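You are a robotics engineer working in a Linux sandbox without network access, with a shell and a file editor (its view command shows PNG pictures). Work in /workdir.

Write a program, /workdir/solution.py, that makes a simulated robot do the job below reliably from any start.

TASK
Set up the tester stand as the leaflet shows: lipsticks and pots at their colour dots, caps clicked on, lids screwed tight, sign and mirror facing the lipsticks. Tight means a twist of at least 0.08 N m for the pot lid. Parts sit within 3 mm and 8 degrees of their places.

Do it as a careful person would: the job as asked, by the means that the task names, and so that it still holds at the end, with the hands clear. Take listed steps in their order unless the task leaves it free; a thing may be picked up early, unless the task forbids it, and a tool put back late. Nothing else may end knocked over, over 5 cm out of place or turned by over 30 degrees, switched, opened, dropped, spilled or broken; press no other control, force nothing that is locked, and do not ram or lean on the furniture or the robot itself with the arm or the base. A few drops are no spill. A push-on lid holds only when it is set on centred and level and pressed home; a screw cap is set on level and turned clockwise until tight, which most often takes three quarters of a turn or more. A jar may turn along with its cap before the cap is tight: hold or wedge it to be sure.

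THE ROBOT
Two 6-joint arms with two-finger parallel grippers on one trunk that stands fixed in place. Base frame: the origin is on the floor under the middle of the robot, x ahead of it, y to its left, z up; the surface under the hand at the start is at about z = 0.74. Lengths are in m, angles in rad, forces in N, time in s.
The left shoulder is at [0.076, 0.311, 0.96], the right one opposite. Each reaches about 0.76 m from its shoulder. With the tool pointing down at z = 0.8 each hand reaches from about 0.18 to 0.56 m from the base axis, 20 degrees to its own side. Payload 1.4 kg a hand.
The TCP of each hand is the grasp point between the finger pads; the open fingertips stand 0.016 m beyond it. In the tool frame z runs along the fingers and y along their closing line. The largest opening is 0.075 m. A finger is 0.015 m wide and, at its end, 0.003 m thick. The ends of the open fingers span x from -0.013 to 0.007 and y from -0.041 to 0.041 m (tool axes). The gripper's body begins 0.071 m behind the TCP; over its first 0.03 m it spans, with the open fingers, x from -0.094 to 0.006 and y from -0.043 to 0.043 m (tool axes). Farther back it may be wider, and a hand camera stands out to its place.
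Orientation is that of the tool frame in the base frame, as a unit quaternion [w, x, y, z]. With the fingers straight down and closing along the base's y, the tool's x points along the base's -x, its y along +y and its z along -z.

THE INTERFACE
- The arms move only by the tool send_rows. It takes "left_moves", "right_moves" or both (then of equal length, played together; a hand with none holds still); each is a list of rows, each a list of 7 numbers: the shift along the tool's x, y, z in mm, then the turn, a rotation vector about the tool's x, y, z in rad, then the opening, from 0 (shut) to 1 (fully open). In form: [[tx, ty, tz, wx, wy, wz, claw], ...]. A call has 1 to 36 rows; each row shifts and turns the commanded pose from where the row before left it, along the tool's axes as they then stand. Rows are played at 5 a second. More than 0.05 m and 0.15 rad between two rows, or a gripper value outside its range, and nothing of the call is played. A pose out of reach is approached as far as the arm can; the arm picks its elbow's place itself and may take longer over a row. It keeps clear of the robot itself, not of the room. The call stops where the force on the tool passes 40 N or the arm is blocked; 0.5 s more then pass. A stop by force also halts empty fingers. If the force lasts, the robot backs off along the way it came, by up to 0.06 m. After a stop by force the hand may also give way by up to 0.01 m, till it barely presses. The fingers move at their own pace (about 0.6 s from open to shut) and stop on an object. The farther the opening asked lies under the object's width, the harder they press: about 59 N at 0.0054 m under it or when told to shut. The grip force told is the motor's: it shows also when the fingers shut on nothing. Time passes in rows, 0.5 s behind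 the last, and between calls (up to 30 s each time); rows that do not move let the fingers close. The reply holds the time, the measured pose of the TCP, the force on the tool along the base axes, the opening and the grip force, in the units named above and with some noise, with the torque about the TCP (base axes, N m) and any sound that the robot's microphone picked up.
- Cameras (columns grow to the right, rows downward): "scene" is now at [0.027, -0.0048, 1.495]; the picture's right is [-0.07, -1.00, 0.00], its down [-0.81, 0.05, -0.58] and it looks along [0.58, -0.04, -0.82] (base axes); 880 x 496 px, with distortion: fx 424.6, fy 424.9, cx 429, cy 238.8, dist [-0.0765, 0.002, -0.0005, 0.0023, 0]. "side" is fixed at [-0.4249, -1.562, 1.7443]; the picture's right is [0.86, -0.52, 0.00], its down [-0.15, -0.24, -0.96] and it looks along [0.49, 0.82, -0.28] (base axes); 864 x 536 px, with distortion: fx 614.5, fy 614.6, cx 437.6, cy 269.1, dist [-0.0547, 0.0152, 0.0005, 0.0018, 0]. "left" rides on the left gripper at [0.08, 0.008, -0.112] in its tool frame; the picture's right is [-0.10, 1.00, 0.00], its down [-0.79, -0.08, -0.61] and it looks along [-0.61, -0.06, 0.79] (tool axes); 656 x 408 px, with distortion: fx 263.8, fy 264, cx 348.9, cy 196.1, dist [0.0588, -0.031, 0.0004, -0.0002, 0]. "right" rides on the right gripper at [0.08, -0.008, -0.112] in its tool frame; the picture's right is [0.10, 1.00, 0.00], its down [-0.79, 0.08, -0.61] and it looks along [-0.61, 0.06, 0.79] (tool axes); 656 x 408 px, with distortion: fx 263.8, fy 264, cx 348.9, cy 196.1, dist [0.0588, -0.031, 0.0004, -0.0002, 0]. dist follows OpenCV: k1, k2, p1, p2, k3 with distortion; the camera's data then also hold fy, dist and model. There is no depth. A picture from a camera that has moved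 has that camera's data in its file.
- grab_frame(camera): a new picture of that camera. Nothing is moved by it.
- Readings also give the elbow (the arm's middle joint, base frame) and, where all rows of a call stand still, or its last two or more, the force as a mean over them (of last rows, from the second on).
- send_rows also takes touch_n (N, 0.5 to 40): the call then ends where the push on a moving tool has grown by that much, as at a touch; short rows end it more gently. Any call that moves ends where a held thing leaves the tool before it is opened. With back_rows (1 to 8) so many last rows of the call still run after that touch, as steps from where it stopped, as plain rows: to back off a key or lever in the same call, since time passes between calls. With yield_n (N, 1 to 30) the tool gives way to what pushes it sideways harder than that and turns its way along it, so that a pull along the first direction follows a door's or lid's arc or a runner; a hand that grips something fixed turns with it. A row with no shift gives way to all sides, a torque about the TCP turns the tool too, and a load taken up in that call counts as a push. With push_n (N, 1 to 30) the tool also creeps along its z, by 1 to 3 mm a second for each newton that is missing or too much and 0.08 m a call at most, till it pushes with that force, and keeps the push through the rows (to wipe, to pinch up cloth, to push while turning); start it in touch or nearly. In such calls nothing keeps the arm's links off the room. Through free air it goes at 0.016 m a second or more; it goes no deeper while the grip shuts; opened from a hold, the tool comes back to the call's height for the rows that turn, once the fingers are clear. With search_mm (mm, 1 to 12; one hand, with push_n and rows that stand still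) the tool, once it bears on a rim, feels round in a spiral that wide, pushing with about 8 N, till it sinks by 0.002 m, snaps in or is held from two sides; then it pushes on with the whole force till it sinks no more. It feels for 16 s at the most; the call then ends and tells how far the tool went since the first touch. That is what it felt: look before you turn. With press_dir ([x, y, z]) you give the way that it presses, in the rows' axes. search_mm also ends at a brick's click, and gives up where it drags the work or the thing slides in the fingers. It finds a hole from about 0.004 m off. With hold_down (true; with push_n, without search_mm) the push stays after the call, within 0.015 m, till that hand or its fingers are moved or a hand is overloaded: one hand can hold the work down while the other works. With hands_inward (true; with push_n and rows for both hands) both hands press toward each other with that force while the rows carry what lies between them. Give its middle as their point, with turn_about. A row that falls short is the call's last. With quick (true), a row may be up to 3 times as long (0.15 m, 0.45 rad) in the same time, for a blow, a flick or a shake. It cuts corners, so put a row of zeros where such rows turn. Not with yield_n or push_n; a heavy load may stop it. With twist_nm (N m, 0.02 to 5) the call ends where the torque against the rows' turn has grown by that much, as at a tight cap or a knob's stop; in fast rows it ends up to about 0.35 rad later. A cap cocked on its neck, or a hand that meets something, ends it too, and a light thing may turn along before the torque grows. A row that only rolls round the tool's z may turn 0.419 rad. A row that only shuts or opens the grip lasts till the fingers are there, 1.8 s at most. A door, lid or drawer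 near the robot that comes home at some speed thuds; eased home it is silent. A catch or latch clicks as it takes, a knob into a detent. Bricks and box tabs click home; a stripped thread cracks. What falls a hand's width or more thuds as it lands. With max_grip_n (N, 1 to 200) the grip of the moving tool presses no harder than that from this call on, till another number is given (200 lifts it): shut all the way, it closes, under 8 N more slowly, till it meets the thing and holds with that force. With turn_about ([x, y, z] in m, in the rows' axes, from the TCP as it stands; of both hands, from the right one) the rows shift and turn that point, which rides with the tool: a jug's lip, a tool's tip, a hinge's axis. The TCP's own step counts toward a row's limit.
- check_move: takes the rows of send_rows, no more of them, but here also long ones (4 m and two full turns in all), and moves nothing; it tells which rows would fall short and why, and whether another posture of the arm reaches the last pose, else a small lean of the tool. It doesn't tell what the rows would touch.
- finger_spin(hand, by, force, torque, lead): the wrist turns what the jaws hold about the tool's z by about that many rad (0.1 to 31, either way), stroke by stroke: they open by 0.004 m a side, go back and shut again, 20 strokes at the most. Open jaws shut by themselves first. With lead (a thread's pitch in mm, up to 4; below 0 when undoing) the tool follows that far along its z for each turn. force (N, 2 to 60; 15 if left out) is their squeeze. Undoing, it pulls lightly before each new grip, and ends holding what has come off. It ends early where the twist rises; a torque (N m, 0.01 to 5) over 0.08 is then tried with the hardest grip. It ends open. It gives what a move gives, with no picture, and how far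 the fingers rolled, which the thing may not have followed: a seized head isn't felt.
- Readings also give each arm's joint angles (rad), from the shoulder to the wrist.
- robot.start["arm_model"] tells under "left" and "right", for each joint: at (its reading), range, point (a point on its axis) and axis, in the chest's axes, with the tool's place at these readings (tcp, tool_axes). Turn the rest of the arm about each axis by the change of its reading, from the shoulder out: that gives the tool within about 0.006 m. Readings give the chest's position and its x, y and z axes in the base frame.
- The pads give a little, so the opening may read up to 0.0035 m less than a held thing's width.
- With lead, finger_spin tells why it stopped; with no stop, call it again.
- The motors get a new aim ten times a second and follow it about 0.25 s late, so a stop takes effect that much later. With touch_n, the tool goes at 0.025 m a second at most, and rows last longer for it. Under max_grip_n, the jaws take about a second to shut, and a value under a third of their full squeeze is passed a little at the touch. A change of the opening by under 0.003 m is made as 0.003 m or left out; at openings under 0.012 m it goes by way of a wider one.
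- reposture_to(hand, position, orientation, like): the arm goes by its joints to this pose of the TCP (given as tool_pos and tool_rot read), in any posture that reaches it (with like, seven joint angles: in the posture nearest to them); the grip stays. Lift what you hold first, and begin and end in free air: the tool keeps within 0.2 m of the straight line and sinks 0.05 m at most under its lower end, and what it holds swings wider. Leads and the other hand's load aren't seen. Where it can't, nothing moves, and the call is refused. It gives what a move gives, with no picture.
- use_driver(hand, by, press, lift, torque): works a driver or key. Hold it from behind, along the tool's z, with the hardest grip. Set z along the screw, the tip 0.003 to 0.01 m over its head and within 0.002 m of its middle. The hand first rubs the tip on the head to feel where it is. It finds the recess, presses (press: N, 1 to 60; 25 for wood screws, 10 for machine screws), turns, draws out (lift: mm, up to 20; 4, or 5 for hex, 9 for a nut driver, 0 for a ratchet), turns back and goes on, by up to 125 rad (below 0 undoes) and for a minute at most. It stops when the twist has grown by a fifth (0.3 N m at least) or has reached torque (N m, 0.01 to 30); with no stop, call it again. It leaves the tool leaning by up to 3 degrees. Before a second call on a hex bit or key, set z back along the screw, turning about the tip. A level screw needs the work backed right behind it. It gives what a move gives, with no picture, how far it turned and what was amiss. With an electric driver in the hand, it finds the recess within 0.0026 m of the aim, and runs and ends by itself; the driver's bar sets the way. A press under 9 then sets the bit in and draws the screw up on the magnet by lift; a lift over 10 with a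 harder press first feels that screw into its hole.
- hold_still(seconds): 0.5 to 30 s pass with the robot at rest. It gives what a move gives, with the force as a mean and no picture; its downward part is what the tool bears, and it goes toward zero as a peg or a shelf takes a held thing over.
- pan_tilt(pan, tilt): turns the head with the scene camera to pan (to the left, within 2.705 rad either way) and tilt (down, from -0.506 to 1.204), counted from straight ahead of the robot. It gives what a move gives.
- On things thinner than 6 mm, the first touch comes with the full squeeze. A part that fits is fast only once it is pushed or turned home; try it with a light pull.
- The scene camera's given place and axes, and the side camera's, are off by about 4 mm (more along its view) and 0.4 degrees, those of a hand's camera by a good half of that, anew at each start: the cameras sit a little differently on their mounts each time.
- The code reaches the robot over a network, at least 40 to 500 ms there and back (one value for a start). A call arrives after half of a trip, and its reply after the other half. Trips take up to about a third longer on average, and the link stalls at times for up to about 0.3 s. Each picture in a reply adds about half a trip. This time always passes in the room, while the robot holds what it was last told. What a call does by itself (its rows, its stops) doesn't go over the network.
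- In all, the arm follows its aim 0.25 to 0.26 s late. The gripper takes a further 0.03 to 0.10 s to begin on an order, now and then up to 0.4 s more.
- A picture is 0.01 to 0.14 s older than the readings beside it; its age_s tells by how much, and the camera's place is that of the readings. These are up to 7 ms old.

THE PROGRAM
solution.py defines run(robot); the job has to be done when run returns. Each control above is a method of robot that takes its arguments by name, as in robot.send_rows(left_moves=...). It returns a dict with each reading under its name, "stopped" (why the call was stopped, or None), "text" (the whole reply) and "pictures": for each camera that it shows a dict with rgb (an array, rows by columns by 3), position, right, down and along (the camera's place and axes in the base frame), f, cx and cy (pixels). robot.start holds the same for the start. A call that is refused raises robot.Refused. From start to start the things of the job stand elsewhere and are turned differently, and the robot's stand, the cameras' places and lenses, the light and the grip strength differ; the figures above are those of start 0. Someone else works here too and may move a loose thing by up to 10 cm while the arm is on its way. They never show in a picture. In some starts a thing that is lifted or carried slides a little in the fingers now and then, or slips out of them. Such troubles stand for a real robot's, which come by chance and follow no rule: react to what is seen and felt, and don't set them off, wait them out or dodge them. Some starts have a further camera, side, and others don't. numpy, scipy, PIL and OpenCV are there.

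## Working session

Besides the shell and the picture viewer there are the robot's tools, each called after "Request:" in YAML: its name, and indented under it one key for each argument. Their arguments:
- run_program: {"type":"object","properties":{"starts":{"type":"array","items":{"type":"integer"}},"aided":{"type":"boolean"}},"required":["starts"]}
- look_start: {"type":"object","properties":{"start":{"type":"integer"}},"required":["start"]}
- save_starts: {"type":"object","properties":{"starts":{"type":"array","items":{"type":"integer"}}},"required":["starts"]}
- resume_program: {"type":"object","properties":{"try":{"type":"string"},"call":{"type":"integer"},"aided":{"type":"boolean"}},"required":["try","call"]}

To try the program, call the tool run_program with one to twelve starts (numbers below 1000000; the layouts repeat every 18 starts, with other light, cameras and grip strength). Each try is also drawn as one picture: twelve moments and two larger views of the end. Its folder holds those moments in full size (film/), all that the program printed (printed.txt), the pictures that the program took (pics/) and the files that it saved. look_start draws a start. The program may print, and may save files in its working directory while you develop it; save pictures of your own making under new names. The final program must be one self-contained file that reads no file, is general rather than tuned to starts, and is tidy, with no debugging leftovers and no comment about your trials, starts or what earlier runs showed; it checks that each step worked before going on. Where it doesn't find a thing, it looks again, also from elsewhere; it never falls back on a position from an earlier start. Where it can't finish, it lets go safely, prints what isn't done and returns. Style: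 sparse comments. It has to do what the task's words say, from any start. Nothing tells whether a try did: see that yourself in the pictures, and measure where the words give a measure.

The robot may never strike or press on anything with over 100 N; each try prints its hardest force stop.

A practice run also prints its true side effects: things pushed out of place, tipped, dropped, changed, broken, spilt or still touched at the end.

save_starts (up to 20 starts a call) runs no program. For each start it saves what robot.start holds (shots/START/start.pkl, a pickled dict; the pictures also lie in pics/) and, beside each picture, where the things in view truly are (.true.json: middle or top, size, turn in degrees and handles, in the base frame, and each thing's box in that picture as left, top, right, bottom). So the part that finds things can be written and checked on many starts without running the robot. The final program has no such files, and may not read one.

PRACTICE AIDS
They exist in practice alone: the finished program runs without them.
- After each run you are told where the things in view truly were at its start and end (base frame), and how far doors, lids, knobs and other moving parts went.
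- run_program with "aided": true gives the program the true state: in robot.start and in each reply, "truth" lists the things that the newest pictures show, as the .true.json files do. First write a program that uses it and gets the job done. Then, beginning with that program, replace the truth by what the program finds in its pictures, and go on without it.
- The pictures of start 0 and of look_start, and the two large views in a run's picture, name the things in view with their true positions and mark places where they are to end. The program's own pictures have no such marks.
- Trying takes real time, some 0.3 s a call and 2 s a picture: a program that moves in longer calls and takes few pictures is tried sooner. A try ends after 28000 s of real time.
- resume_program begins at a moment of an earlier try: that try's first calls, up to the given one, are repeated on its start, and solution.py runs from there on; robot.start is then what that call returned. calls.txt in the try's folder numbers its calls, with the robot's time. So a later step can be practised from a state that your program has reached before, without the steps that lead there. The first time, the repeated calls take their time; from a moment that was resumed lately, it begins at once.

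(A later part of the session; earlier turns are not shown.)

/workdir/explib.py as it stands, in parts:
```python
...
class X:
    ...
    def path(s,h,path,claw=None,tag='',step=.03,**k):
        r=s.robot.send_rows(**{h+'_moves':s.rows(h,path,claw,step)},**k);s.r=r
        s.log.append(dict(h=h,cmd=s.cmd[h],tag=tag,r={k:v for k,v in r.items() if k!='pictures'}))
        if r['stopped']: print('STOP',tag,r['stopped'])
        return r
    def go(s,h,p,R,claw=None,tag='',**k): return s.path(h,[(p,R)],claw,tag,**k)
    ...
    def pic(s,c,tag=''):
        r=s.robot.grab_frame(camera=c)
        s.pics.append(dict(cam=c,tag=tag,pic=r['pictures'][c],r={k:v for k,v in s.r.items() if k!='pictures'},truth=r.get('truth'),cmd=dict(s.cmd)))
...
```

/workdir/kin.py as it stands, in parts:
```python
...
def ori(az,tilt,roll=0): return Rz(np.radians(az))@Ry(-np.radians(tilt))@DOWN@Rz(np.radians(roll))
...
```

View /workdir/start0/pics/000_scene.png

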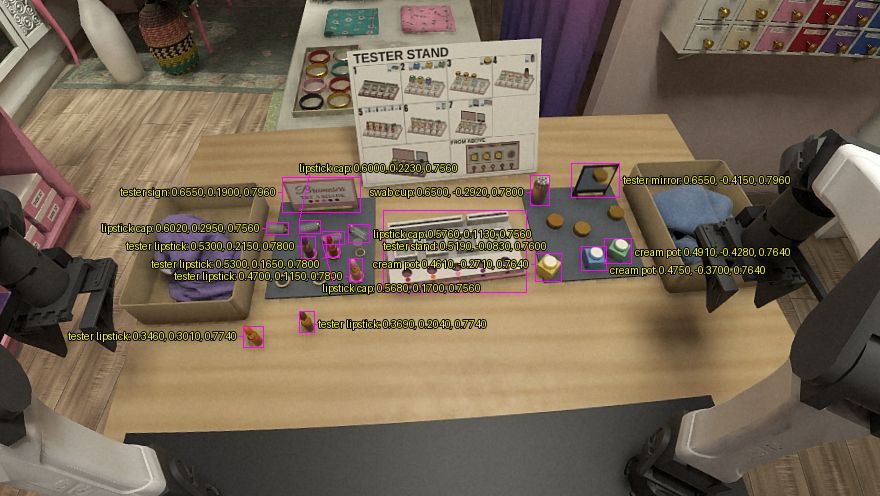

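```bash
cd /workdir; cat mont.py; ls shots/0 shots/0/pics runs runs/003_start5 runs/003_start5/pics; cat e2.py; cat armfit2.py; python - <<'E'
import pickle
D,V=pickle.load(open('standfit2.pkl','rb')) if False else (None,None)
import json
print(open('shots/0/pics/000_scene.true.json').read()[:1500])
E
```

```text
import sys,cv2,numpy as np
# mont.py out cols scale [crop x0,y0,x1,y1] files...
out,cols,sc=sys.argv[1],int(sys.argv[2]),float(sys.argv[3]);fs=sys.argv[4:];crop=None
if ',' in fs[0]: crop=[int(x) for x in fs[0].split(',')];fs=fs[1:]
ims=[]
for f in fs:
    im=cv2.imread(f)
    if crop: im=im[crop[1]:crop[3],crop[0]:crop[2]]
    im=cv2.resize(im,None,fx=sc,fy=sc,interpolation=cv2.INTER_CUBIC if sc>1 else cv2.INTER_AREA)
    cv2.putText(im,f.split('/')[-1][:-4],(4,16),0,.55,(0,255,255),2);ims.append(im)
H=max(i.shape[0] for i in ims);W=max(i.shape[1] for i in ims)
ims=[cv2.copyMakeBorder(i,0,H-i.shape[0],0,W-i.shape[1],0) for i in ims]
while len(ims)%cols: ims.append(ims[0]*0)
cv2.imwrite(out,np.vstack([np.hstack(ims[i:i+cols]) for i in range(0,len(ims),cols)]))
runs:
002_start2
003_start5
004_start10
004_start13
004_start6
004_start9
005_start13
005_start6

runs/003_start5:
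calls.txt
film
film.png
log.pkl
pics
printed.txt
solution.py

runs/003_start5/pics:
000_left.json
000_left.png
000_right.json
000_right.png
000_scene.json
000_scene.png
000_side.json
000_side.png
002_right.json
002_right.png
007_right.json
007_right.png
009_right.json
009_right.png
012_right.json
012_right.png
014_right.json
014_right.png
016_right.json
016_right.png
019_right.json
019_right.png
021_right.json
021_right.png
023_right.json
023_right.png
027_left.json
027_left.png
029_left.json
029_left.png
032_left.json
032_left.png
034_left.json
034_left.png
036_left.json
036_left.png
039_left.json
039_left.png
041_scene.json
041_scene.png

shots/0:
pics
start.pkl

shots/0/pics:
000_left.json
000_left.png
000_left.true.json
000_right.json
000_right.png
000_right.true.json
000_scene.json
000_scene.png
000_scene.true.json
000_side.json
000_side.png
000_side.true.json
def main(robot,x):
    def rep(tag,h='right'):
        r=x.r;pm,Rm=pose(r,h);print(tag,'cmd',(x.cmd[h][0]*1000).round(1),'meas',(pm*1000).round(1),'F',r[h+'_force'],r[h+'_wrist_torque'],'w',r[h+'_gripper_width'],r[h+'_gripper_force'],r['stopped'],r['clock'])
    for h in ('right','left'):
        x.go(h,[.25,-.33*SG[h],.88],ori(0,-15))
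        for c in (1,.8,.6,.45,.27,.1,0,1):
            x.path(h,[x.cmd[h]]*5,claw=c);x.pic(h,'fing')
    h='right'
    x.go(h,[.3,-.15,.80],ori(0,0),claw=0);rep('above')
    x.go(h,[.3,-.15,.72],ori(0,0),touch_n=5,step=.004);rep('touch');print(x.r['text'][:200]);x.pic(h,'touch')
    x.path(h,[x.cmd[h]]*3);rep('zero rows')
    x.go(h,[.3,-.15,.76],ori(0,0));rep('up40')
    x.path(h,[x.cmd[h]]*15,push_n=8);rep('push8');x.pic(h,'push')
    x.path(h,[x.cmd[h]]*3);rep('zero rows')
    x.go(h,[.3,-.15,.86],ori(0,0),claw=1);rep('up100')
    x.cmd[h]=pose(x.r,h)
    st=[t for t in robot.start['truth'] if t['name']=='tester stand'][0];Rs=Rz(np.radians(st['yaw']));c=np.r_[st['centre'][:2],.74]
    g=c+Rs@[.03,.01,0];az=(st['yaw']+45)%90-45;R=ori(az,15)
    def fine(p,R):
        x.go(h,p,R);q=ik(h,p,R);x.path(h,[fk(h,q+np.array([.025,.05,.05,.06,.05,.06])*(1-j/10)*(-1)**j) for j in range(11)],step=.049)
    x.go(h,g+[0,0,.12],R,claw=.85);fine(g+[0,0,.1],R);x.pic(h,'pocket');rep('over')
    x.go(h,g+[0,0,.036],R,step=.01);rep('down');x.pic(h,'down')
    x.path(h,[x.cmd[h]]*5,claw=0);rep('shut');x.pic(h,'shut')
    x.go(h,g+[0,0,.066],R,step=.005);x.wait(h,1);rep('lift');x.pic('scene');x.pic(h);print(x.pics[-2]['truth'][0])
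    x.go(h,[.36,-.06,.806],ori(az+40,5),step=.01);rep('carried');x.pic('scene');print(x.pics[-1]['truth'][0])
    x.go(h,[.36,-.06,.776],ori(az+40,5),step=.005);rep('set')
    x.path(h,[x.cmd[h]]*4,claw=.85);x.go(h,[.36,-.06,.9],ori(az+40,5));x.go(h,[.26,-.46,.98],ori(0,0));x.pic('scene');print(x.pics[-1]['truth'][0])
from armfit import *
def fk2(h,q,L,B):
    s=SG[h]
    R=Rot.from_rotvec([B[3],B[4],0]).as_matrix()@Rz(s*q[0]);p0=np.array([.06,-.3*s,.96])+B[:3];p1=p0+R@[.02,0,0]
    R=R@Ry(q[1]);p2=p1+R@[0,0,.264+L[0]]
    R=R@Ry(q[2]-np.pi/2);p3=p2+R@[.245+L[1],L[3],.06]
    R=R@Ry(q[3]);p4=p3+R@[.074+L[2],0,0]
    R=R@Rz(-s*(q[4]-np.pi/2))@Rx(s*q[5])
    return p4+R@[.1663,0,-.044],R@TOOL
sig=np.r_[[.04]*6,[.002]*3,[.004]*3,.003,.003,.04,[.02]*6,[.01]*6,[.02]*6,[.003]*4,[.003]*3,.01,.01,[.01]*6]
groups=dict(k=range(15,21),b=range(21,27),gain=range(27,33),L=range(33,37),base=range(37,42),quad=range(42,48))
tot={}
for s in (10,6,9,13):
    for h in ('left','right'):
        W=[v for v in V if v['s']==s and v['h']==h]
        for v in W:
            p,R=pose(v['r'],h);v['qj']=ik(h,p,R);v['g']=grav(h,v['qj']);v['e']=ik(h,*v['cmd'][h])-v['qj']
        qm=np.array([.3,.8,1.2,.8,1.57,0])
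        def res(x):
            o=[]
            for v in W:
                q=v['qj']+x[:6]+x[15:21]*v['g']*[0,.2,.2,1,1,5]+x[21:27]*np.tanh(v['e']/.005)+x[27:33]*(v['qj']-qm)+x[42:48]*(v['qj']-qm)**2
                p,R=fk2(h,q,x[33:37],x[37:42]);cp=p+R@(v['mt']+x[6:9]);cR=R@Rot.from_rotvec(x[9:12]).as_matrix()@v['mR']
                Rw=Rz(x[14]*.1);tp=Rw@(v['c'].p-v['t'])+v['t']+[x[12]*.1,x[13]*.1,0];tR=Rw@v['c'].R
                dR=cR@tR.T;o.append(np.r_[(cp+dR@(v['t']-tp)-v['t'])*1000,np.degrees(Rot.from_matrix(dR).as_rotvec())])
            return np.array(o)
        for mode in ('b','b k','b gain','b L','b base','b k gain','b gain L','b k gain L','b gain base','b gain quad','b k gain L base quad'):
            idx=list(range(15))+[i for g in mode.split() for i in groups[g]]
            def full(y): x=np.zeros(48);x[idx]=y;return x
            x=full(least_squares(lambda y:np.r_[(res(full(y))/[.4,.4,.4,.08,.08,.08]).ravel(),y/sig[idx]],np.zeros(len(idx)),x_scale=sig[idx],max_nfev=5).x)
            tot.setdefault(mode,[]).append(res(x).std(0))
        print(s,h,*[f'{g} {(x[list(i)]*1000).round().astype(int)}' for g,i in dict(off=range(6),mt=range(6,12),**groups).items()])
for m in tot: print(m,np.mean(tot[m],0).round(2))
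{"time_s": 0.0, "things": [{"name": "tester stand", "centre": [0.519, -0.083, 0.76], "size": [0.28, 0.15, 0.04], "yaw": -86.0, "tilt": 0, "foot_top_z": [0.74, 0.78], "box": [383, 210, 526, 292]}, {"name": "tester lipstick", "centre": [0.53, 0.165, 0.78], "size": [0.019, 0.019, 0.068], "yaw": -90.0, "tilt": 0, "foot_top_z": [0.746, 0.814], "box": [326, 235, 339, 257]}, {"name": "tester lipstick", "centre": [0.346, 0.301, 0.774], "size": [0.019, 0.019, 0.068], "yaw": 80.0, "tilt": 0, "foot_top_z": [0.74, 0.808], "box": [243, 326, 263, 347]}, {"name": "tester lipstick", "centre": [0.47, 0.115, 0.78], "size": [0.019, 0.019, 0.068], "yaw": -90.0, "tilt": 0, "foot_top_z": [0.746, 0.814], "box": [349, 258, 362, 281]}, {"name": "tester lipstick", "centre": [0.53, 0.215, 0.78], "size": [0.019, 0.019, 0.068], "yaw": -90.0, "tilt": 0, "foot_top_z": [0.746, 0.814], "box": [301, 236, 315, 258]}, {"name": "tester lipstick", "centre": [0.369, 0.204, 0.774], "size": [0.019, 0.019, 0.068], "yaw": 170.0, "tilt": 0, "foot_top_z": [0.74, 0.808], "box": [299, 311, 314, 332]}, {"name": "cream pot", "centre": [0.491, -0.428, 0.764], "size": [0.036, 0.036, 0.036], "yaw": 50.0, "tilt": 0, "foot_top_z": [0.746, 0.782], "box": [604, 238, 631, 263]}, {"name": "cream pot", "centre": [0.461, -0.271, 0.764], "size": [0.036, 0.036, 0.036], "yaw": 135.0, "tilt": 0, "foot_top_z": [0.746, 0.782], "box": [535, 253, 561, 281]}, {"name": "cream pot", "centre": [0.475, -0.37, 0.764], "size": [0.036, 0.036, 0.036],
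```

```bash
cd /workdir; python mont.py v/a.png 3 1.3 180,120,700,380 $(for i in 0 1 2 3 4 5 6 7 8; do ls shots/$i/pics/*scene.png; done); python mont.py v/b.png 3 1.3 180,120,700,380 $(for i in 9 10 11 12 13 14 15 16 17; do ls shots/$i/pics/*scene.png; done)
```

```text
(no output)
```

View /workdir/v/a.png

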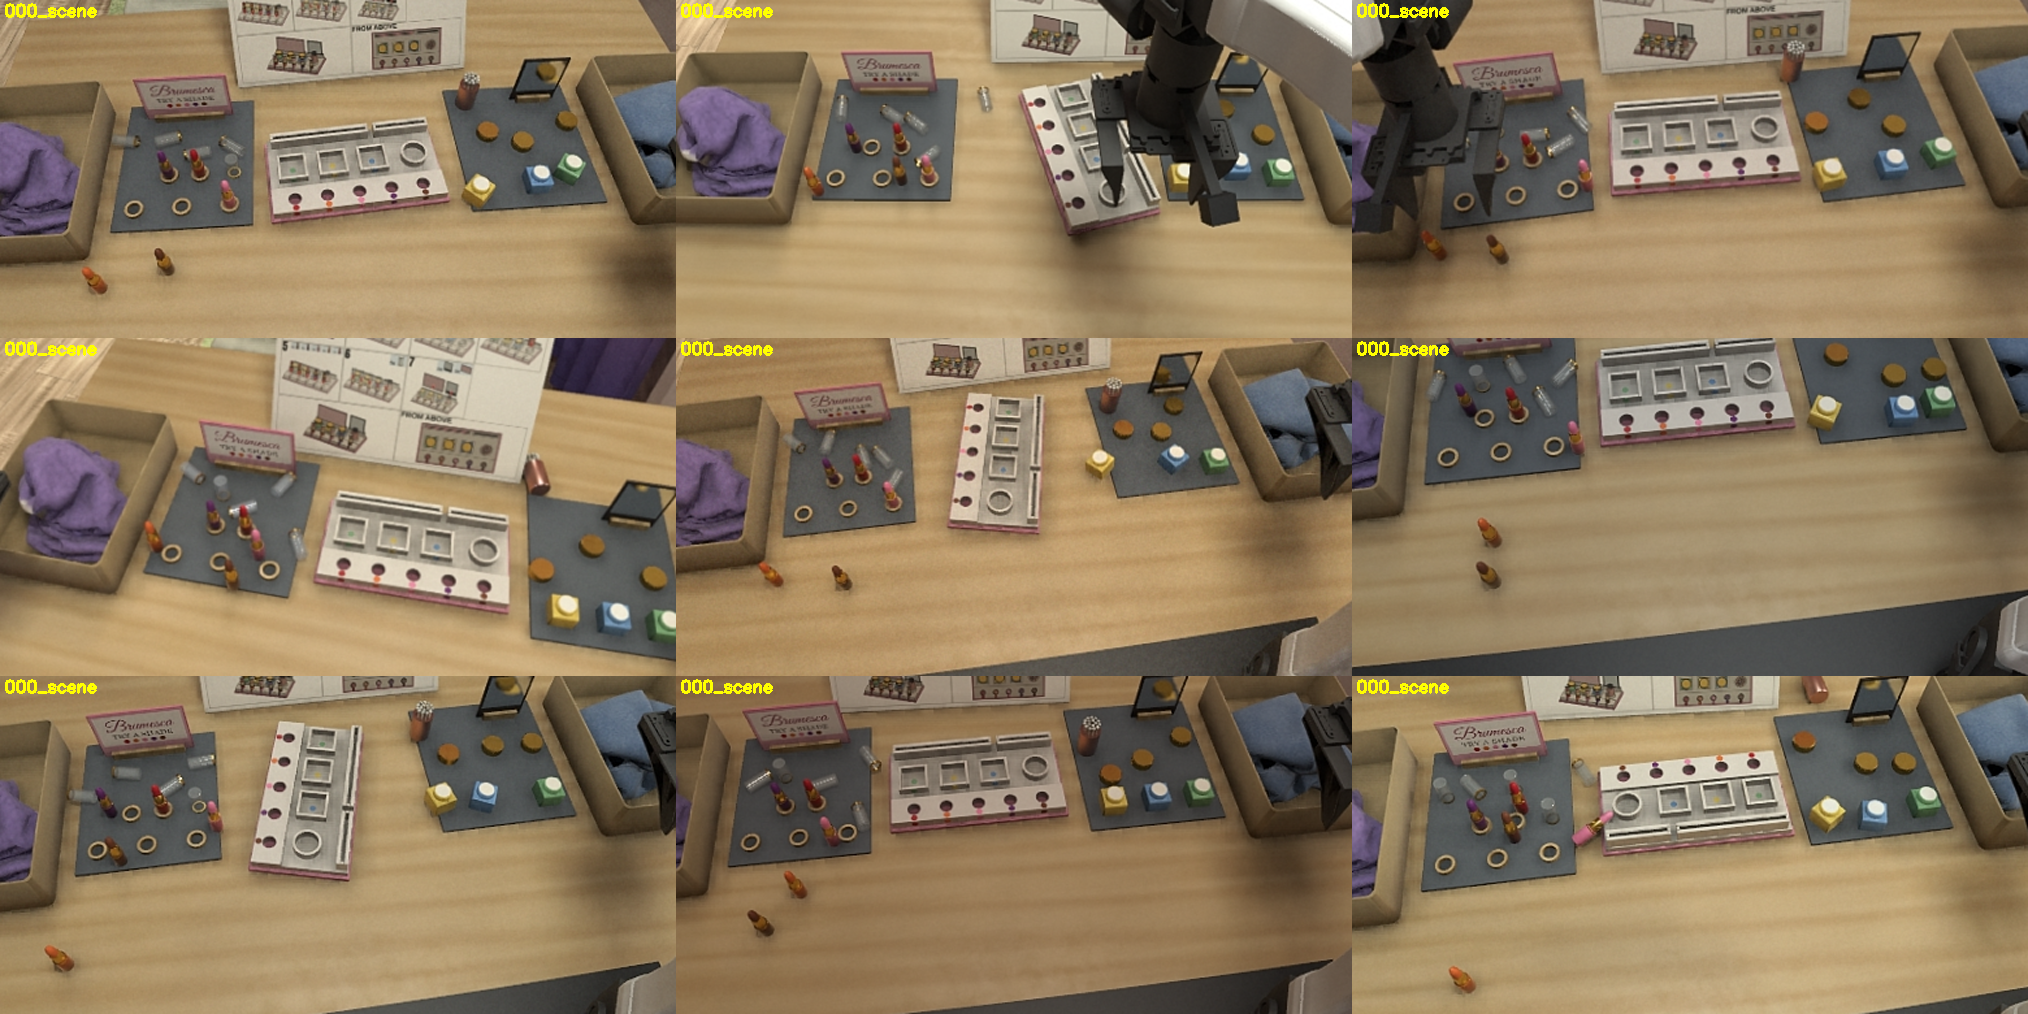

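View /workdir/v/b.png

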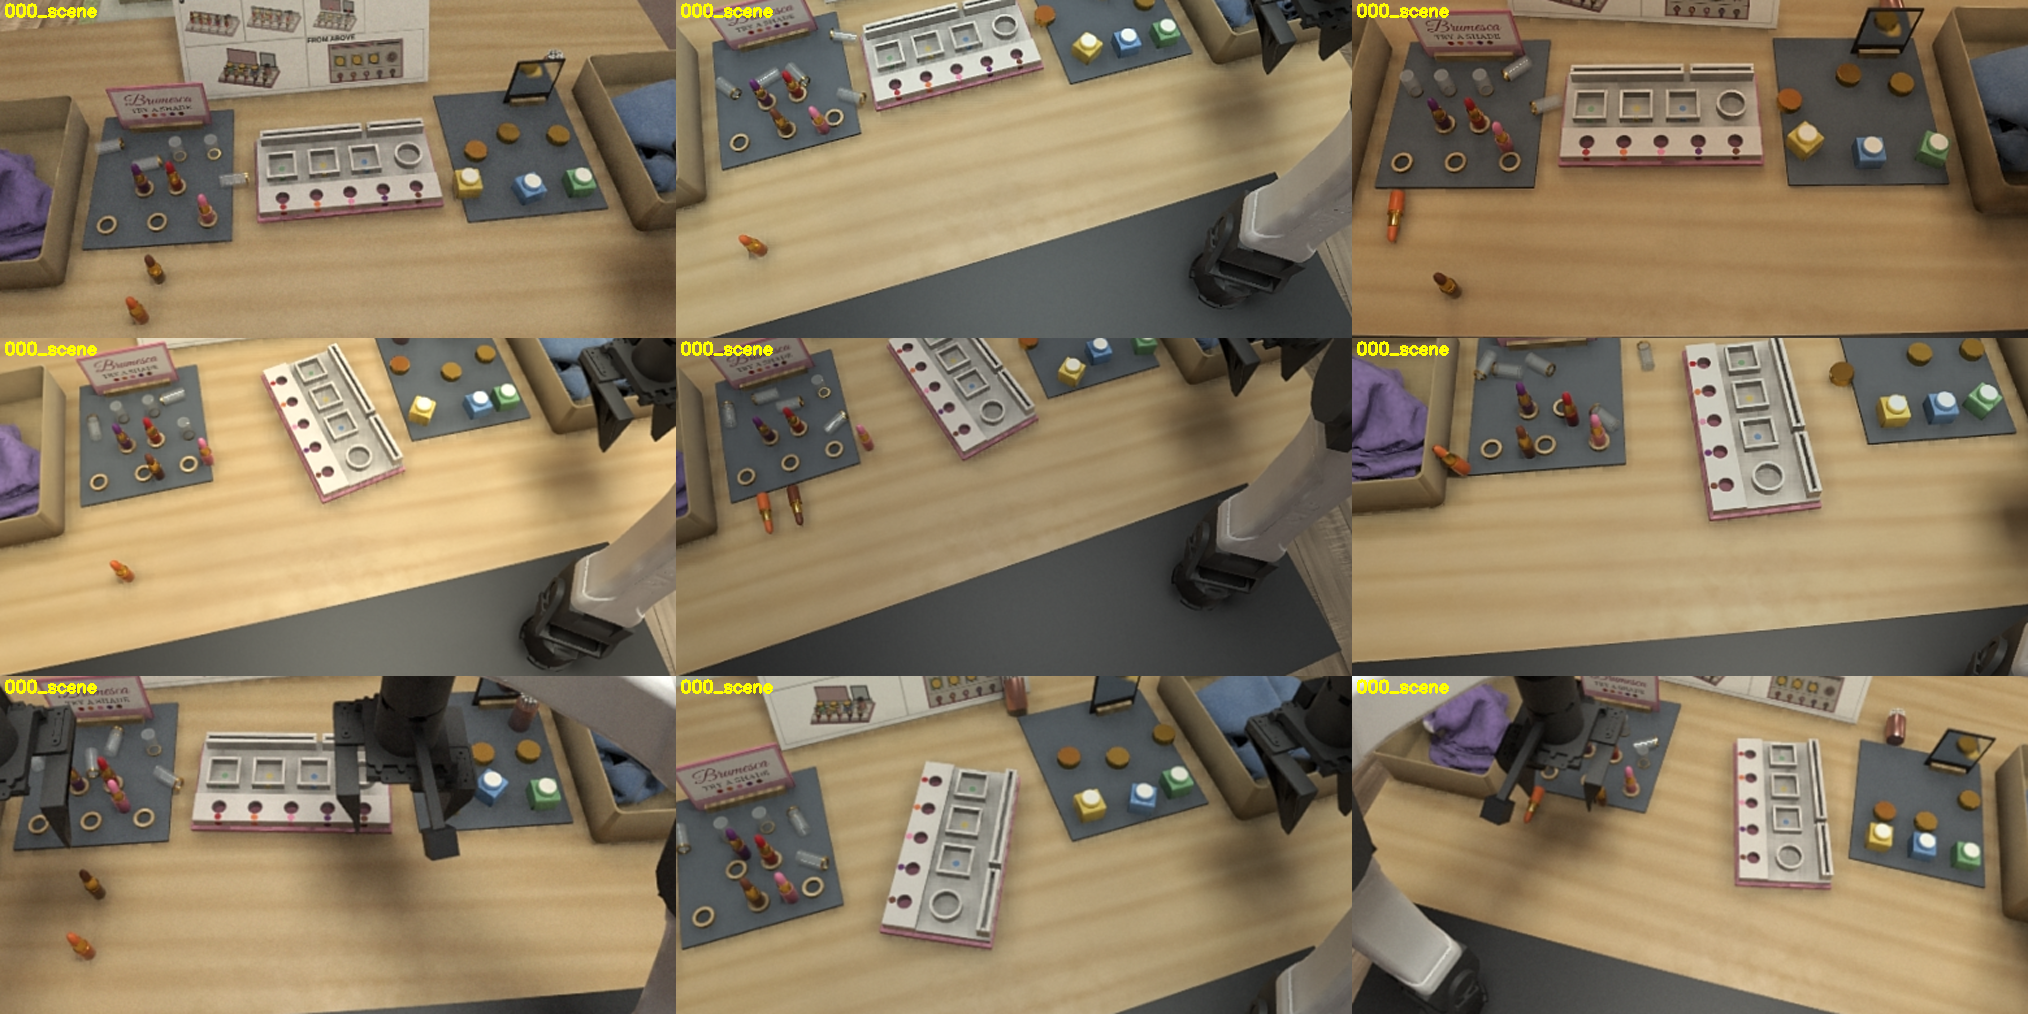

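```bash
cd /workdir; p=runs/003_start5/pics; python mont.py v/a.png 3 1 $p/002_right.png $p/007_right.png $p/009_right.png $p/012_right.png $p/014_right.png $p/016_right.png $p/019_right.png $p/021_right.png $p/023_right.png $p/027_left.png $p/029_left.png $p/032_left.png $p/034_left.png $p/036_left.png $p/039_left.png; p=runs/005_start6/pics; ls $p; python mont.py v/b.png 4 .75 $(ls $p/*right.png | head -16)
```

```text
000_left.json
000_left.png
000_right.json
000_right.png
000_scene.json
000_scene.png
000_side.json
000_side.png
003_right.json
003_right.png
006_right.json
006_right.png
008_right.json
008_right.png
010_right.json
010_right.png
013_right.json
013_right.png
015_right.json
015_right.png
017_right.json
017_right.png
020_right.json
020_right.png
023_left.json
023_left.png
026_left.json
026_left.png
028_left.json
028_left.png
030_left.json
030_left.png
033_left.json
033_left.png
035_left.json
035_left.png
037_left.json
037_left.png
040_left.json
040_left.png
044_right.json
044_right.png
049_right.json
049_right.png
056_right.json
056_right.png
059_right.json
059_right.png
061_right.json
061_right.png
065_scene.json
065_scene.png
066_right.json
066_right.png
068_scene.json
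068_scene.png
074_scene.json
074_scene.png
```

View /workdir/v/a.png

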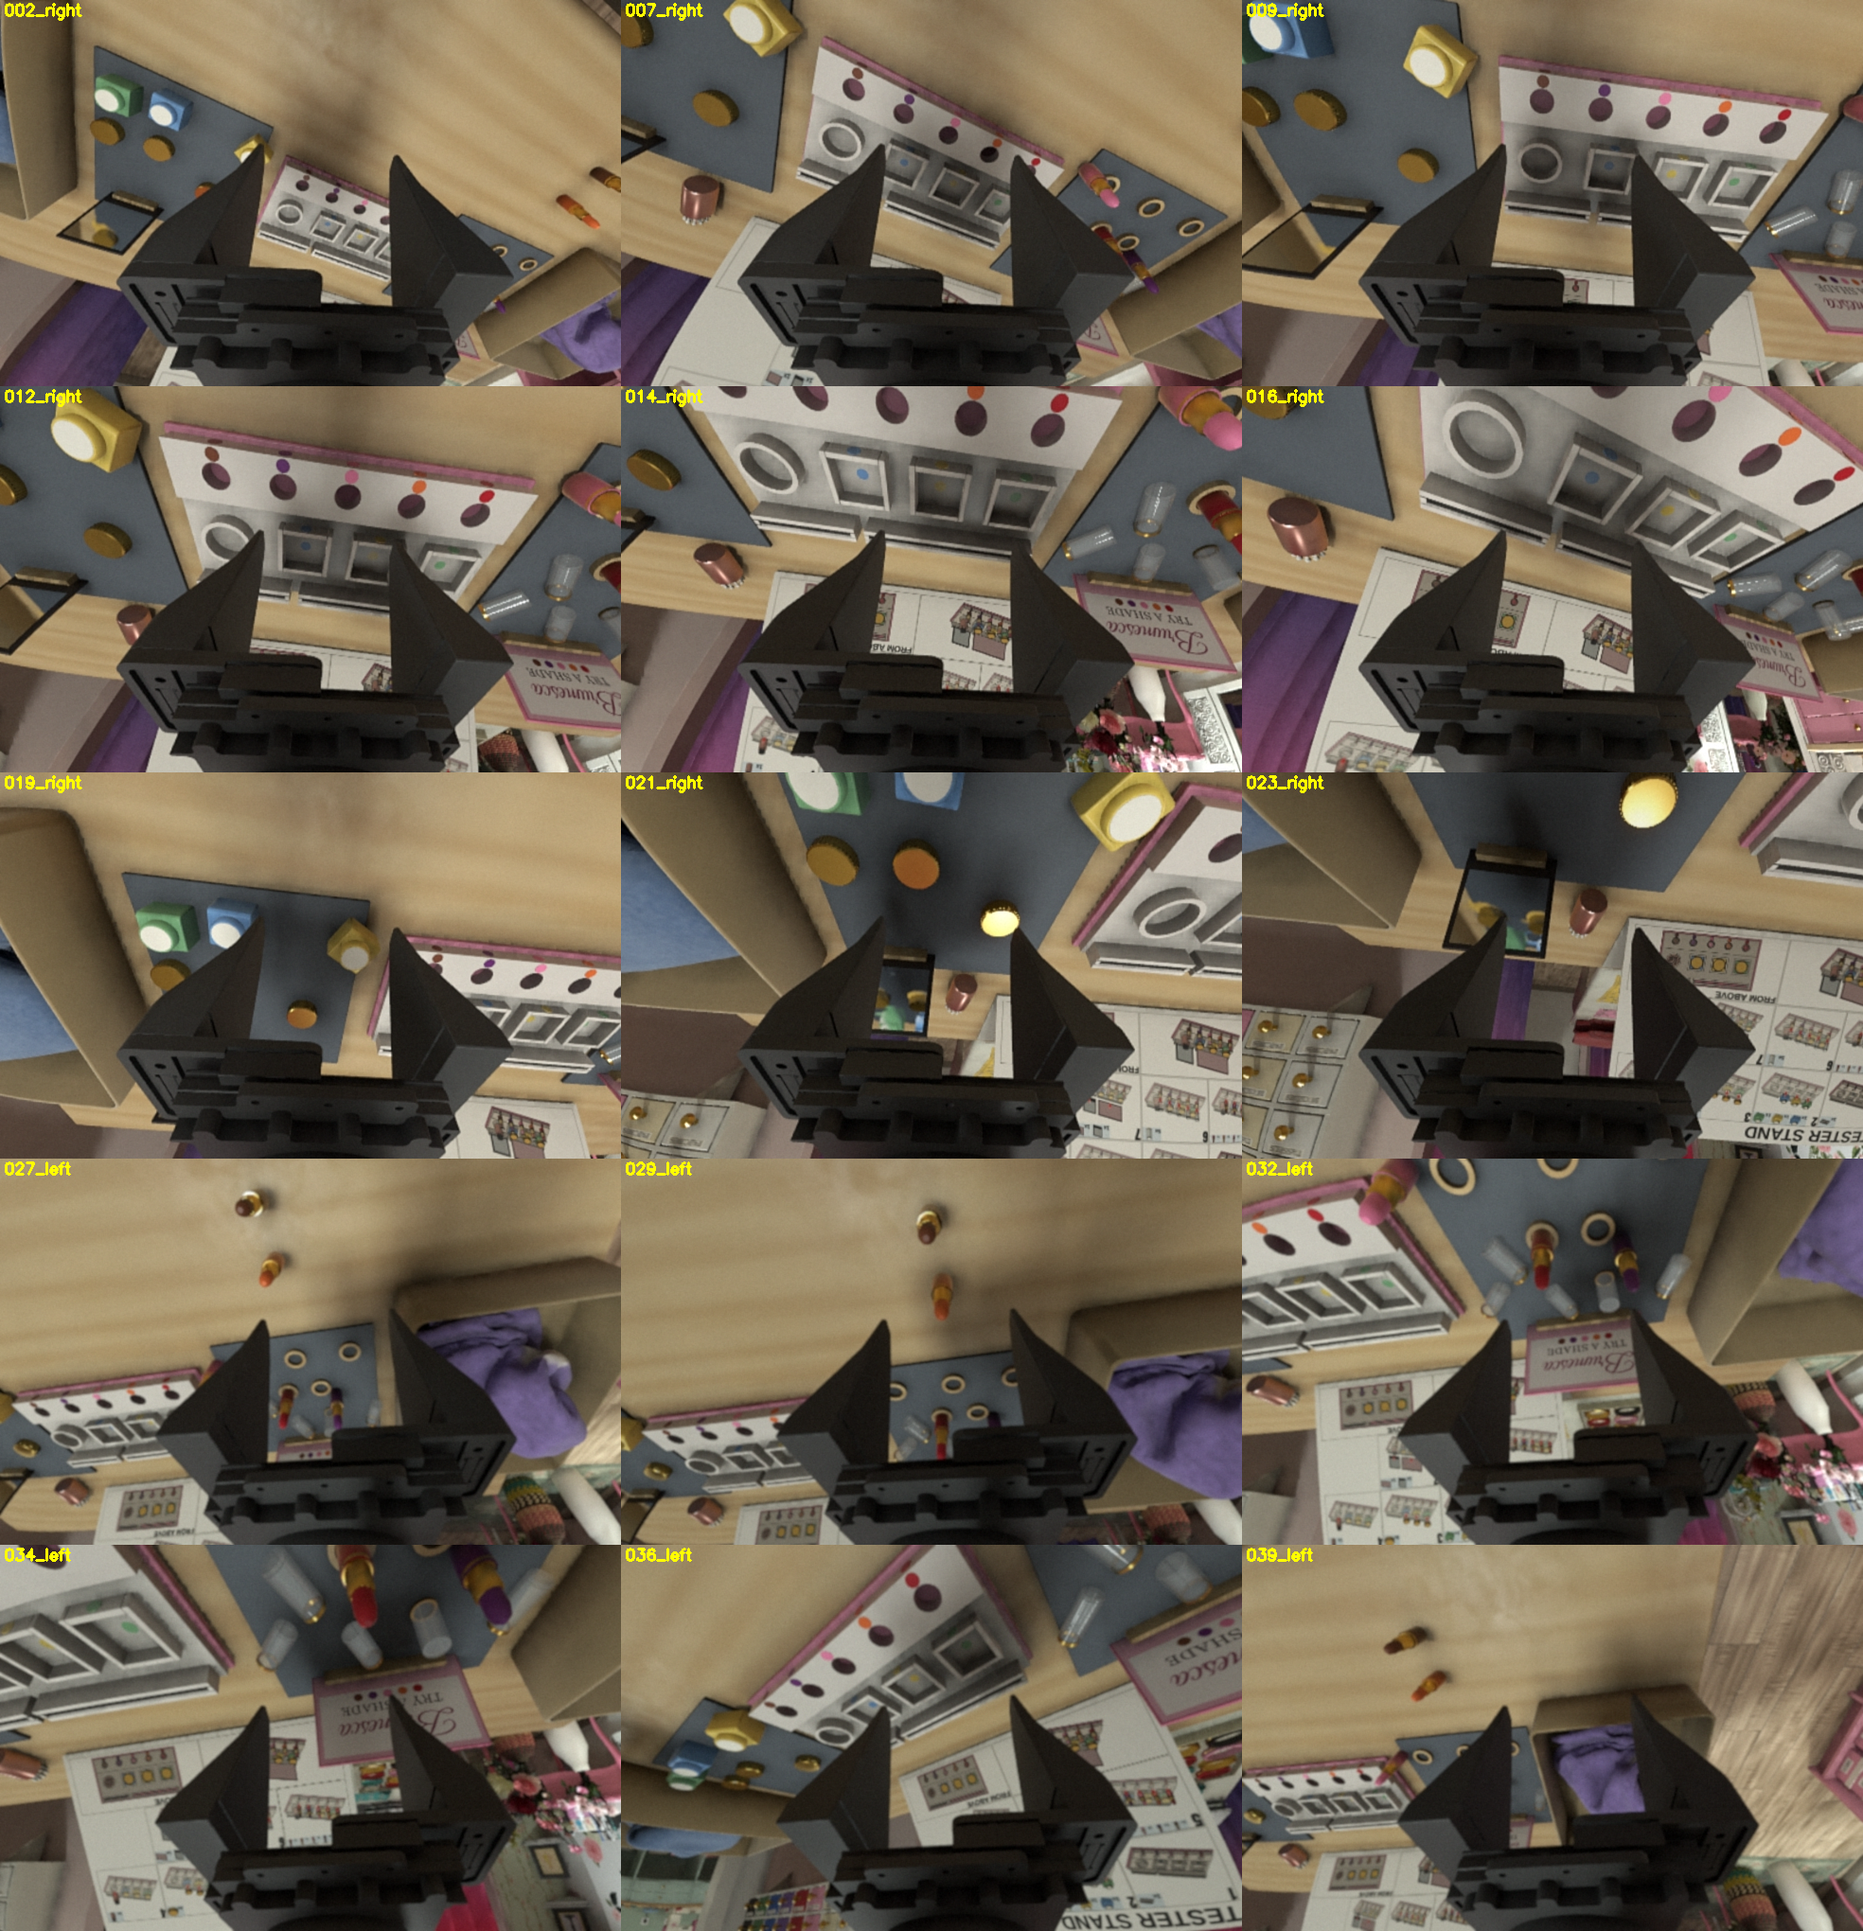

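View /workdir/v/b.png

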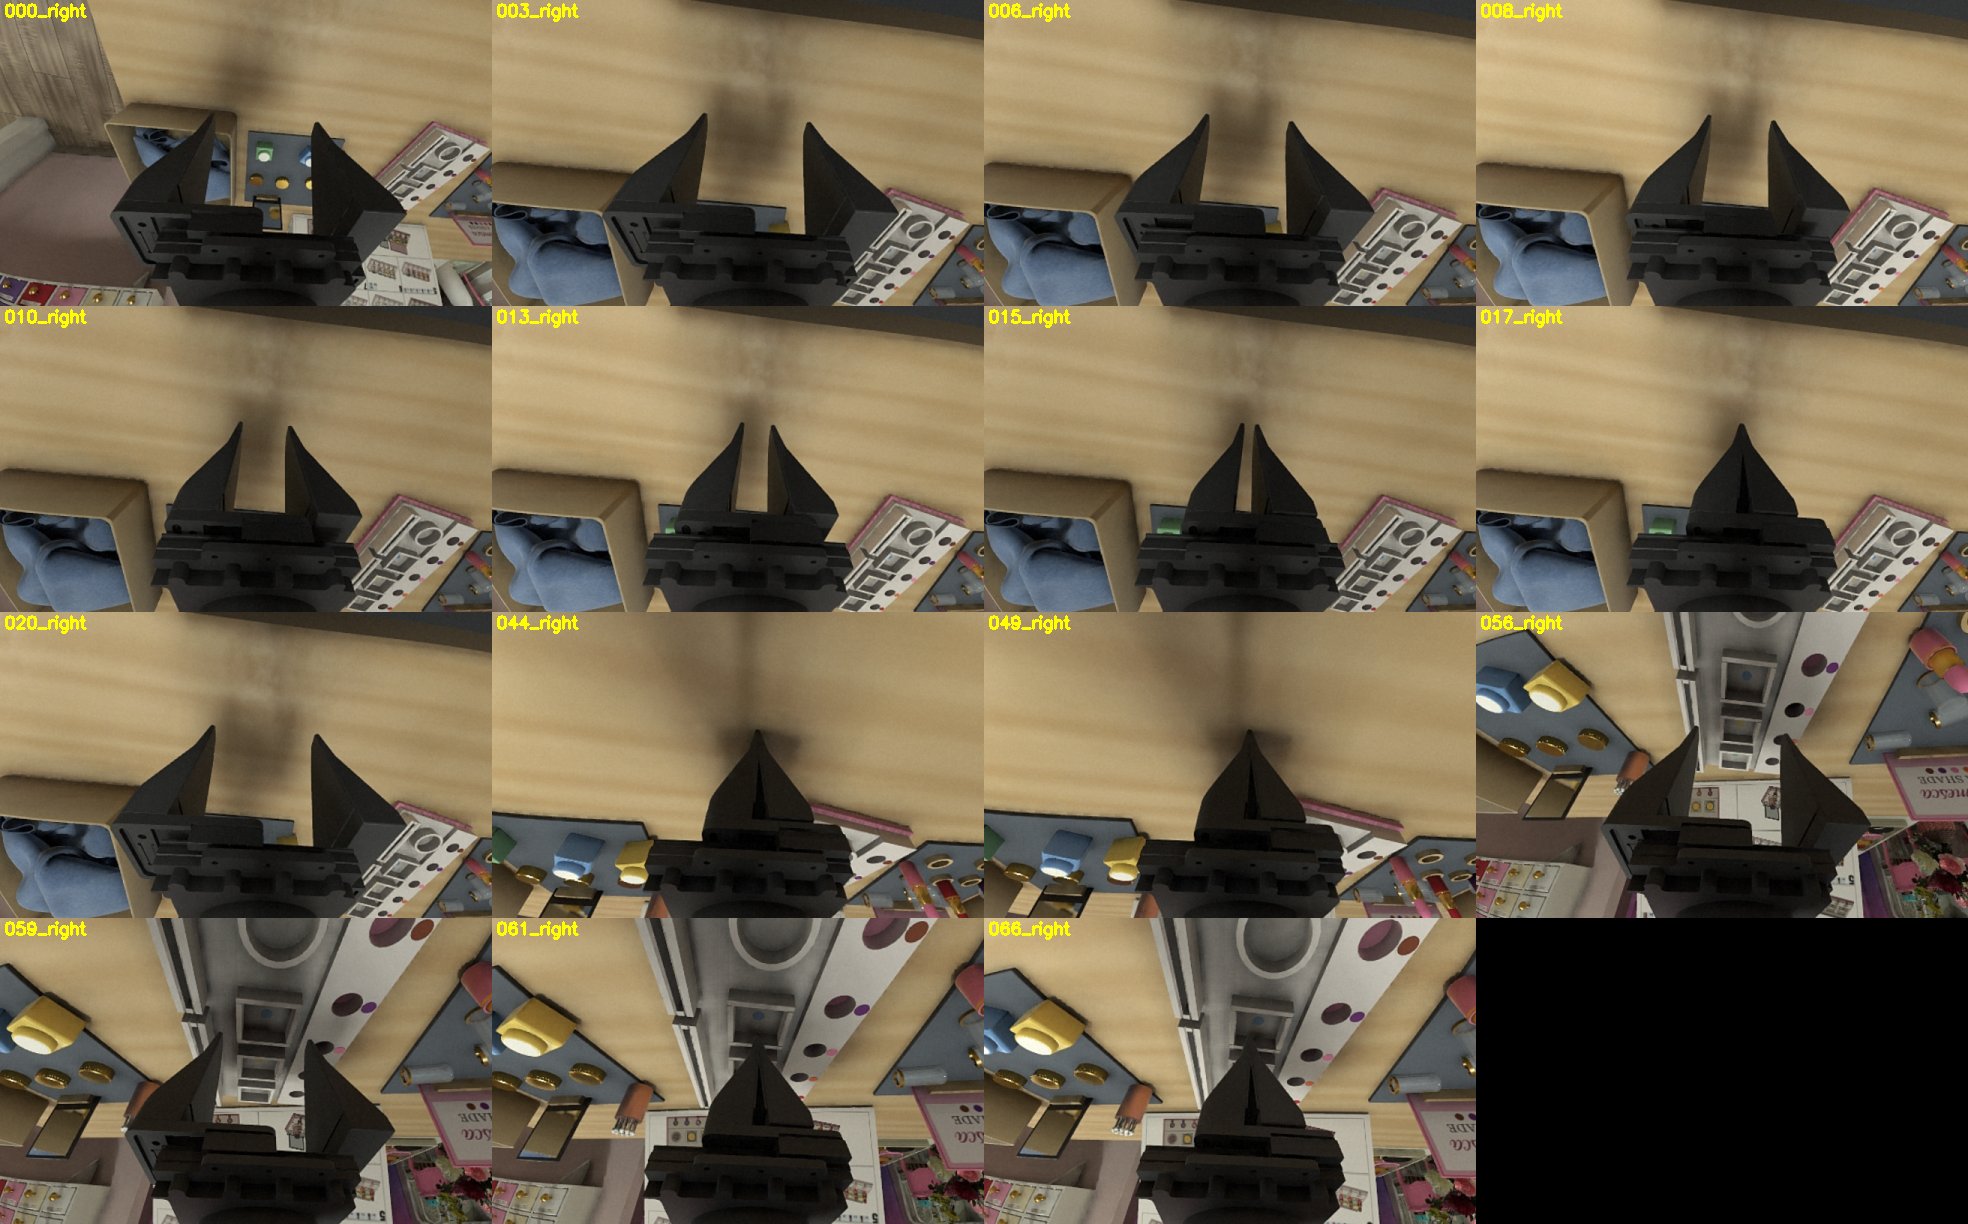

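```bash
cd /workdir; df -h . | tail -1; head -c 900 runs/005_start6/calls.txt; cat runs/005_start6/pics/003_right.json; cat > e3.py <<'E'
def main(robot,x):
    import os,time
    print(os.getcwd(),os.cpu_count(),os.path.exists('/workdir/kin.py'))
    t=time.process_time();A=np.random.rand(600,600)
    for i in range(20): A@A
    print('cpu',time.process_time()-t)
    x.go('right',[.33,-.2,.95],ori(0,0))
    x.go('left',[.30,.3,1.0],ori(-45,30))
    x.go('left',[.32,.0,1.05],ori(-90,60),claw=1)
    x.go('right',[.33,-.2,.86],ori(0,0))
    for c in (1,0.3,0):
        x.path('right',[x.cmd['right']]*4,claw=c);x.pic('left','side')
    x.go('right',[.33,-.2,.86],ori(80,0),claw=.3);x.pic('left','back')
    x.path('right',[x.cmd['right']]*4,claw=1);x.pic('left','back')
    x.go('right',[.33,-.2,.86],ori(0,0));x.go('right',[.33,-.2,.86],ori(-80,0));x.pic('left','front')
    x.path('right',[x.cmd['right']]*4,claw=.3);x.pic('left','front')
    x.go('right',[.33,-.2,.86],ori(0,0),claw=1)
    x.go('left',[.30,.3,1.0],ori(-45,30))
    t=x.r['clock'];R=ori(10,5);q=Rot.from_matrix(R).as_quat()
    r=robot.reposture_to(hand='right',position=[.34,-.2,.87],orientation=[q[3],*q[:3]]);print(r['text'],r['clock']-t)
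    r=robot.pan_tilt(pan=0,tilt=1.0);print(r['text']);x.pic('scene')
E
cat kin.py explib.py e3.py > solution.py
```

```text
/dev/vda        252G  2.2G   79G   3% /
1 1.8 s send_rows
2 3.4 s send_rows
3 3.5 s grab_frame
4 5.3 s send_rows
5 5.4 s grab_frame
6 7.3 s send_rows
7 7.3 s grab_frame
8 9.2 s send_rows
9 9.3 s grab_frame
10 11.2 s send_rows
11 11.2 s grab_frame
12 13.1 s send_rows
13 13.2 s grab_frame
14 15.0 s send_rows
15 15.1 s grab_frame
16 17.1 s send_rows
17 17.2 s grab_frame
18 19.3 s send_rows
19 20.9 s send_rows
20 20.9 s grab_frame
21 22.8 s send_rows
22 22.9 s grab_frame
23 24.7 s send_rows
24 24.8 s grab_frame
25 26.7 s send_rows
26 26.8 s grab_frame
27 28.6 s send_rows
28 28.7 s grab_frame
29 30.3 s send_rows
30 30.4 s grab_frame
31 32.2 s send_rows
32 32.3 s grab_frame
33 34.4 s send_rows
34 34.5 s grab_frame
35 36.5 s send_rows
36 40.3 s send_rows
37 40.4 s grab_frame
38 41.6 s send_rows
39 42.6 s send_rows
40 46.2 s send_rows
41 46.3 s grab_frame
42 47.6 s send_rows
43 49.0 s send_rows
44 51.0 s send_rows
45 51.8 s send_rows
{"position": [0.2007, -0.3437, 1.0133], "right": [-0.1014, 0.9944, 0.0307], "down": [0.9145, 0.0811, 0.3963], "along": [0.3916, 0.0683, -0.9176], "f": 263.8, "cx": 348.9, "cy": 196.1, "fy": 264.0, "dist": [0.0588, -0.031, 0.0004, -0.0002, 0], "model": "radial", "age_s": 0.051}
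```

Request:
run_program:
  starts: [0]

```text
start 0: the program ran to its end; ended at 36 s after 24 calls; force stops 0; side effects: none; picture: runs/006_start0/film.png
truly, at the start (base frame, m): tester stand middle [0.519, -0.083, 0.76], turned -86.0 degrees; tester lipstick middle [0.53, 0.165, 0.78], turned -90.0 degrees; tester lipstick middle [0.346, 0.301, 0.774], turned 80.0 degrees; tester lipstick middle [0.47, 0.115, 0.78], turned -90.0 degrees; tester lipstick middle [0.53, 0.215, 0.78], turned -90.0 degrees; tester lipstick middle [0.369, 0.204, 0.774], turned 170.0 degrees; cream pot middle [0.491, -0.428, 0.764], turned 50.0 degrees; cream pot middle [0.461, -0.271, 0.764], turned 135.0 degrees; cream pot middle [0.475, -0.37, 0.764], turned -90.0 degrees; swab cup middle [0.65, -0.292, 0.78], turned -179.0 degrees; tester sign middle [0.655, 0.19, 0.796], turned -90.0 degrees; tester mirror middle [0.655, -0.415, 0.796], turned -90.0 degrees; lipstick cap middle [0.602, 0.295, 0.756], turned 79.0 degrees; lipstick cap middle [0.6, 0.223, 0.756], turned 100.0 degrees; lipstick cap middle [0.568, 0.17, 0.756], turned -78.0 degrees; lipstick cap middle [0.576, 0.113, 0.756], turned -125.0 degrees
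truly, at the end (base frame, m): tester stand middle [0.519, -0.083, 0.76], turned -86.0 degrees; tester lipstick middle [0.53, 0.165, 0.78], turned -90.0 degrees; tester lipstick middle [0.346, 0.301, 0.774], turned 80.0 degrees; tester lipstick middle [0.47, 0.115, 0.78], turned -90.0 degrees; tester lipstick middle [0.53, 0.215, 0.78], turned -90.0 degrees; tester lipstick middle [0.369, 0.204, 0.774], turned 170.0 degrees; cream pot middle [0.491, -0.428, 0.764], turned 50.0 degrees; cream pot middle [0.461, -0.271, 0.764], turned 135.0 degrees; cream pot middle [0.475, -0.37, 0.764], turned -90.0 degrees; swab cup middle [0.65, -0.292, 0.78], turned -179.0 degrees; tester sign middle [0.655, 0.19, 0.796], turned -90.0 degrees; tester mirror middle [0.655, -0.415, 0.796], turned -90.0 degrees; lipstick cap middle [0.602, 0.295, 0.756], turned 79.0 degrees; lipstick cap middle [0.6, 0.223, 0.756], turned 100.0 degrees; lipstick cap middle [0.568, 0.17, 0.756], turned -78.0 degrees; lipstick cap middle [0.576, 0.113, 0.756], turned -125.0 degrees
/workdir/runs/006_start0 2 True
cpu 0.18295290100000006
clock: 35.0
left_tool_pos: [0.3085, 0.298, 1.004]
left_tool_rot: [0.253, 0.369, 0.889, -0.101]
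left_force: [1.5, -0.6, 0.9]
left_wrist_torque: [-0.09, -0.05, 0.01]
left_gripper_width: 0.075
left_gripper_force: 0.0
left_joint angles: [-0.152, -0.314, 0.0, 2.018, 1.084, 1.138, -0.86]
left_elbow: [-0.0011, 0.2911, 1.2109]
right_tool_pos: [0.3327, -0.2003, 0.8637]
right_tool_rot: [0.021, -0.066, 0.998, 0.005]
right_force: [1.9, 0.5, -1.0]
right_wrist_torque: [0.05, 0.09, -0.04]
right_gripper_width: 0.075
right_gripper_force: 0.1
right_joint angles: [0.323, 0.29, 0.0, 1.963, 0.848, 1.571, 0.19]
right_elbow: [0.15, -0.2701, 1.213]
chest position: [-0.0002, 0.0001, 0.9599]
chest axes: [[1.0, 0.0, 0.0], [0.0, 1.0, 0.0], [0.0, 0.0, 1.0]]
head pan, tilt: [-0.066, 0.955] 0.8999999999999986
clock: 36.1
left_tool_pos: [0.3084, 0.2983, 1.0039]
left_tool_rot: [0.253, 0.369, 0.889, -0.101]
left_force: [1.0, 0.1, 1.0]
left_wrist_torque: [-0.06, -0.04, 0.03]
left_gripper_width: 0.075
left_gripper_force: 0.0
left_joint angles: [-0.152, -0.314, 0.0, 2.019, 1.084, 1.14, -0.86]
left_elbow: [-0.0011, 0.2911, 1.2109]
right_tool_pos: [0.3339, -0.2013, 0.8644]
right_tool_rot: [0.023, -0.077, 0.997, 0.004]
right_force: [1.0, -0.2, -1.9]
right_wrist_torque: [0.05, 0.08, -0.02]
right_gripper_width: 0.075
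right_gripper_force: 0.0
right_joint angles: [0.323, 0.286, 0.0, 1.963, 0.845, 1.574, 0.168]
right_elbow: [0.15, -0.2701, 1.213]
chest position: [-0.0002, 0.0001, 0.9599]
chest axes: [[1.0, 0.0, 0.0], [0.0, 1.0, 0.0], [0.0, 0.0, 1.0]]
head pan, tilt: [-0.002, 1.0]
```

```bash
cd /workdir; p=runs/006_start0/pics; ls $p | tr '\n' ' '; python mont.py v/a.png 3 1.6 150,0,550,290 $(ls $p/*left.png | tail -7); 
```

```text
000_left.json 000_left.png 000_right.json 000_right.png 000_scene.json 000_scene.png 000_side.json 000_side.png 008_left.json 008_left.png 010_left.json 010_left.png 012_left.json 012_left.png 015_left.json 015_left.png 017_left.json 017_left.png 021_left.json 021_left.png 023_left.json 023_left.png 030_scene.json 030_scene.png 
```

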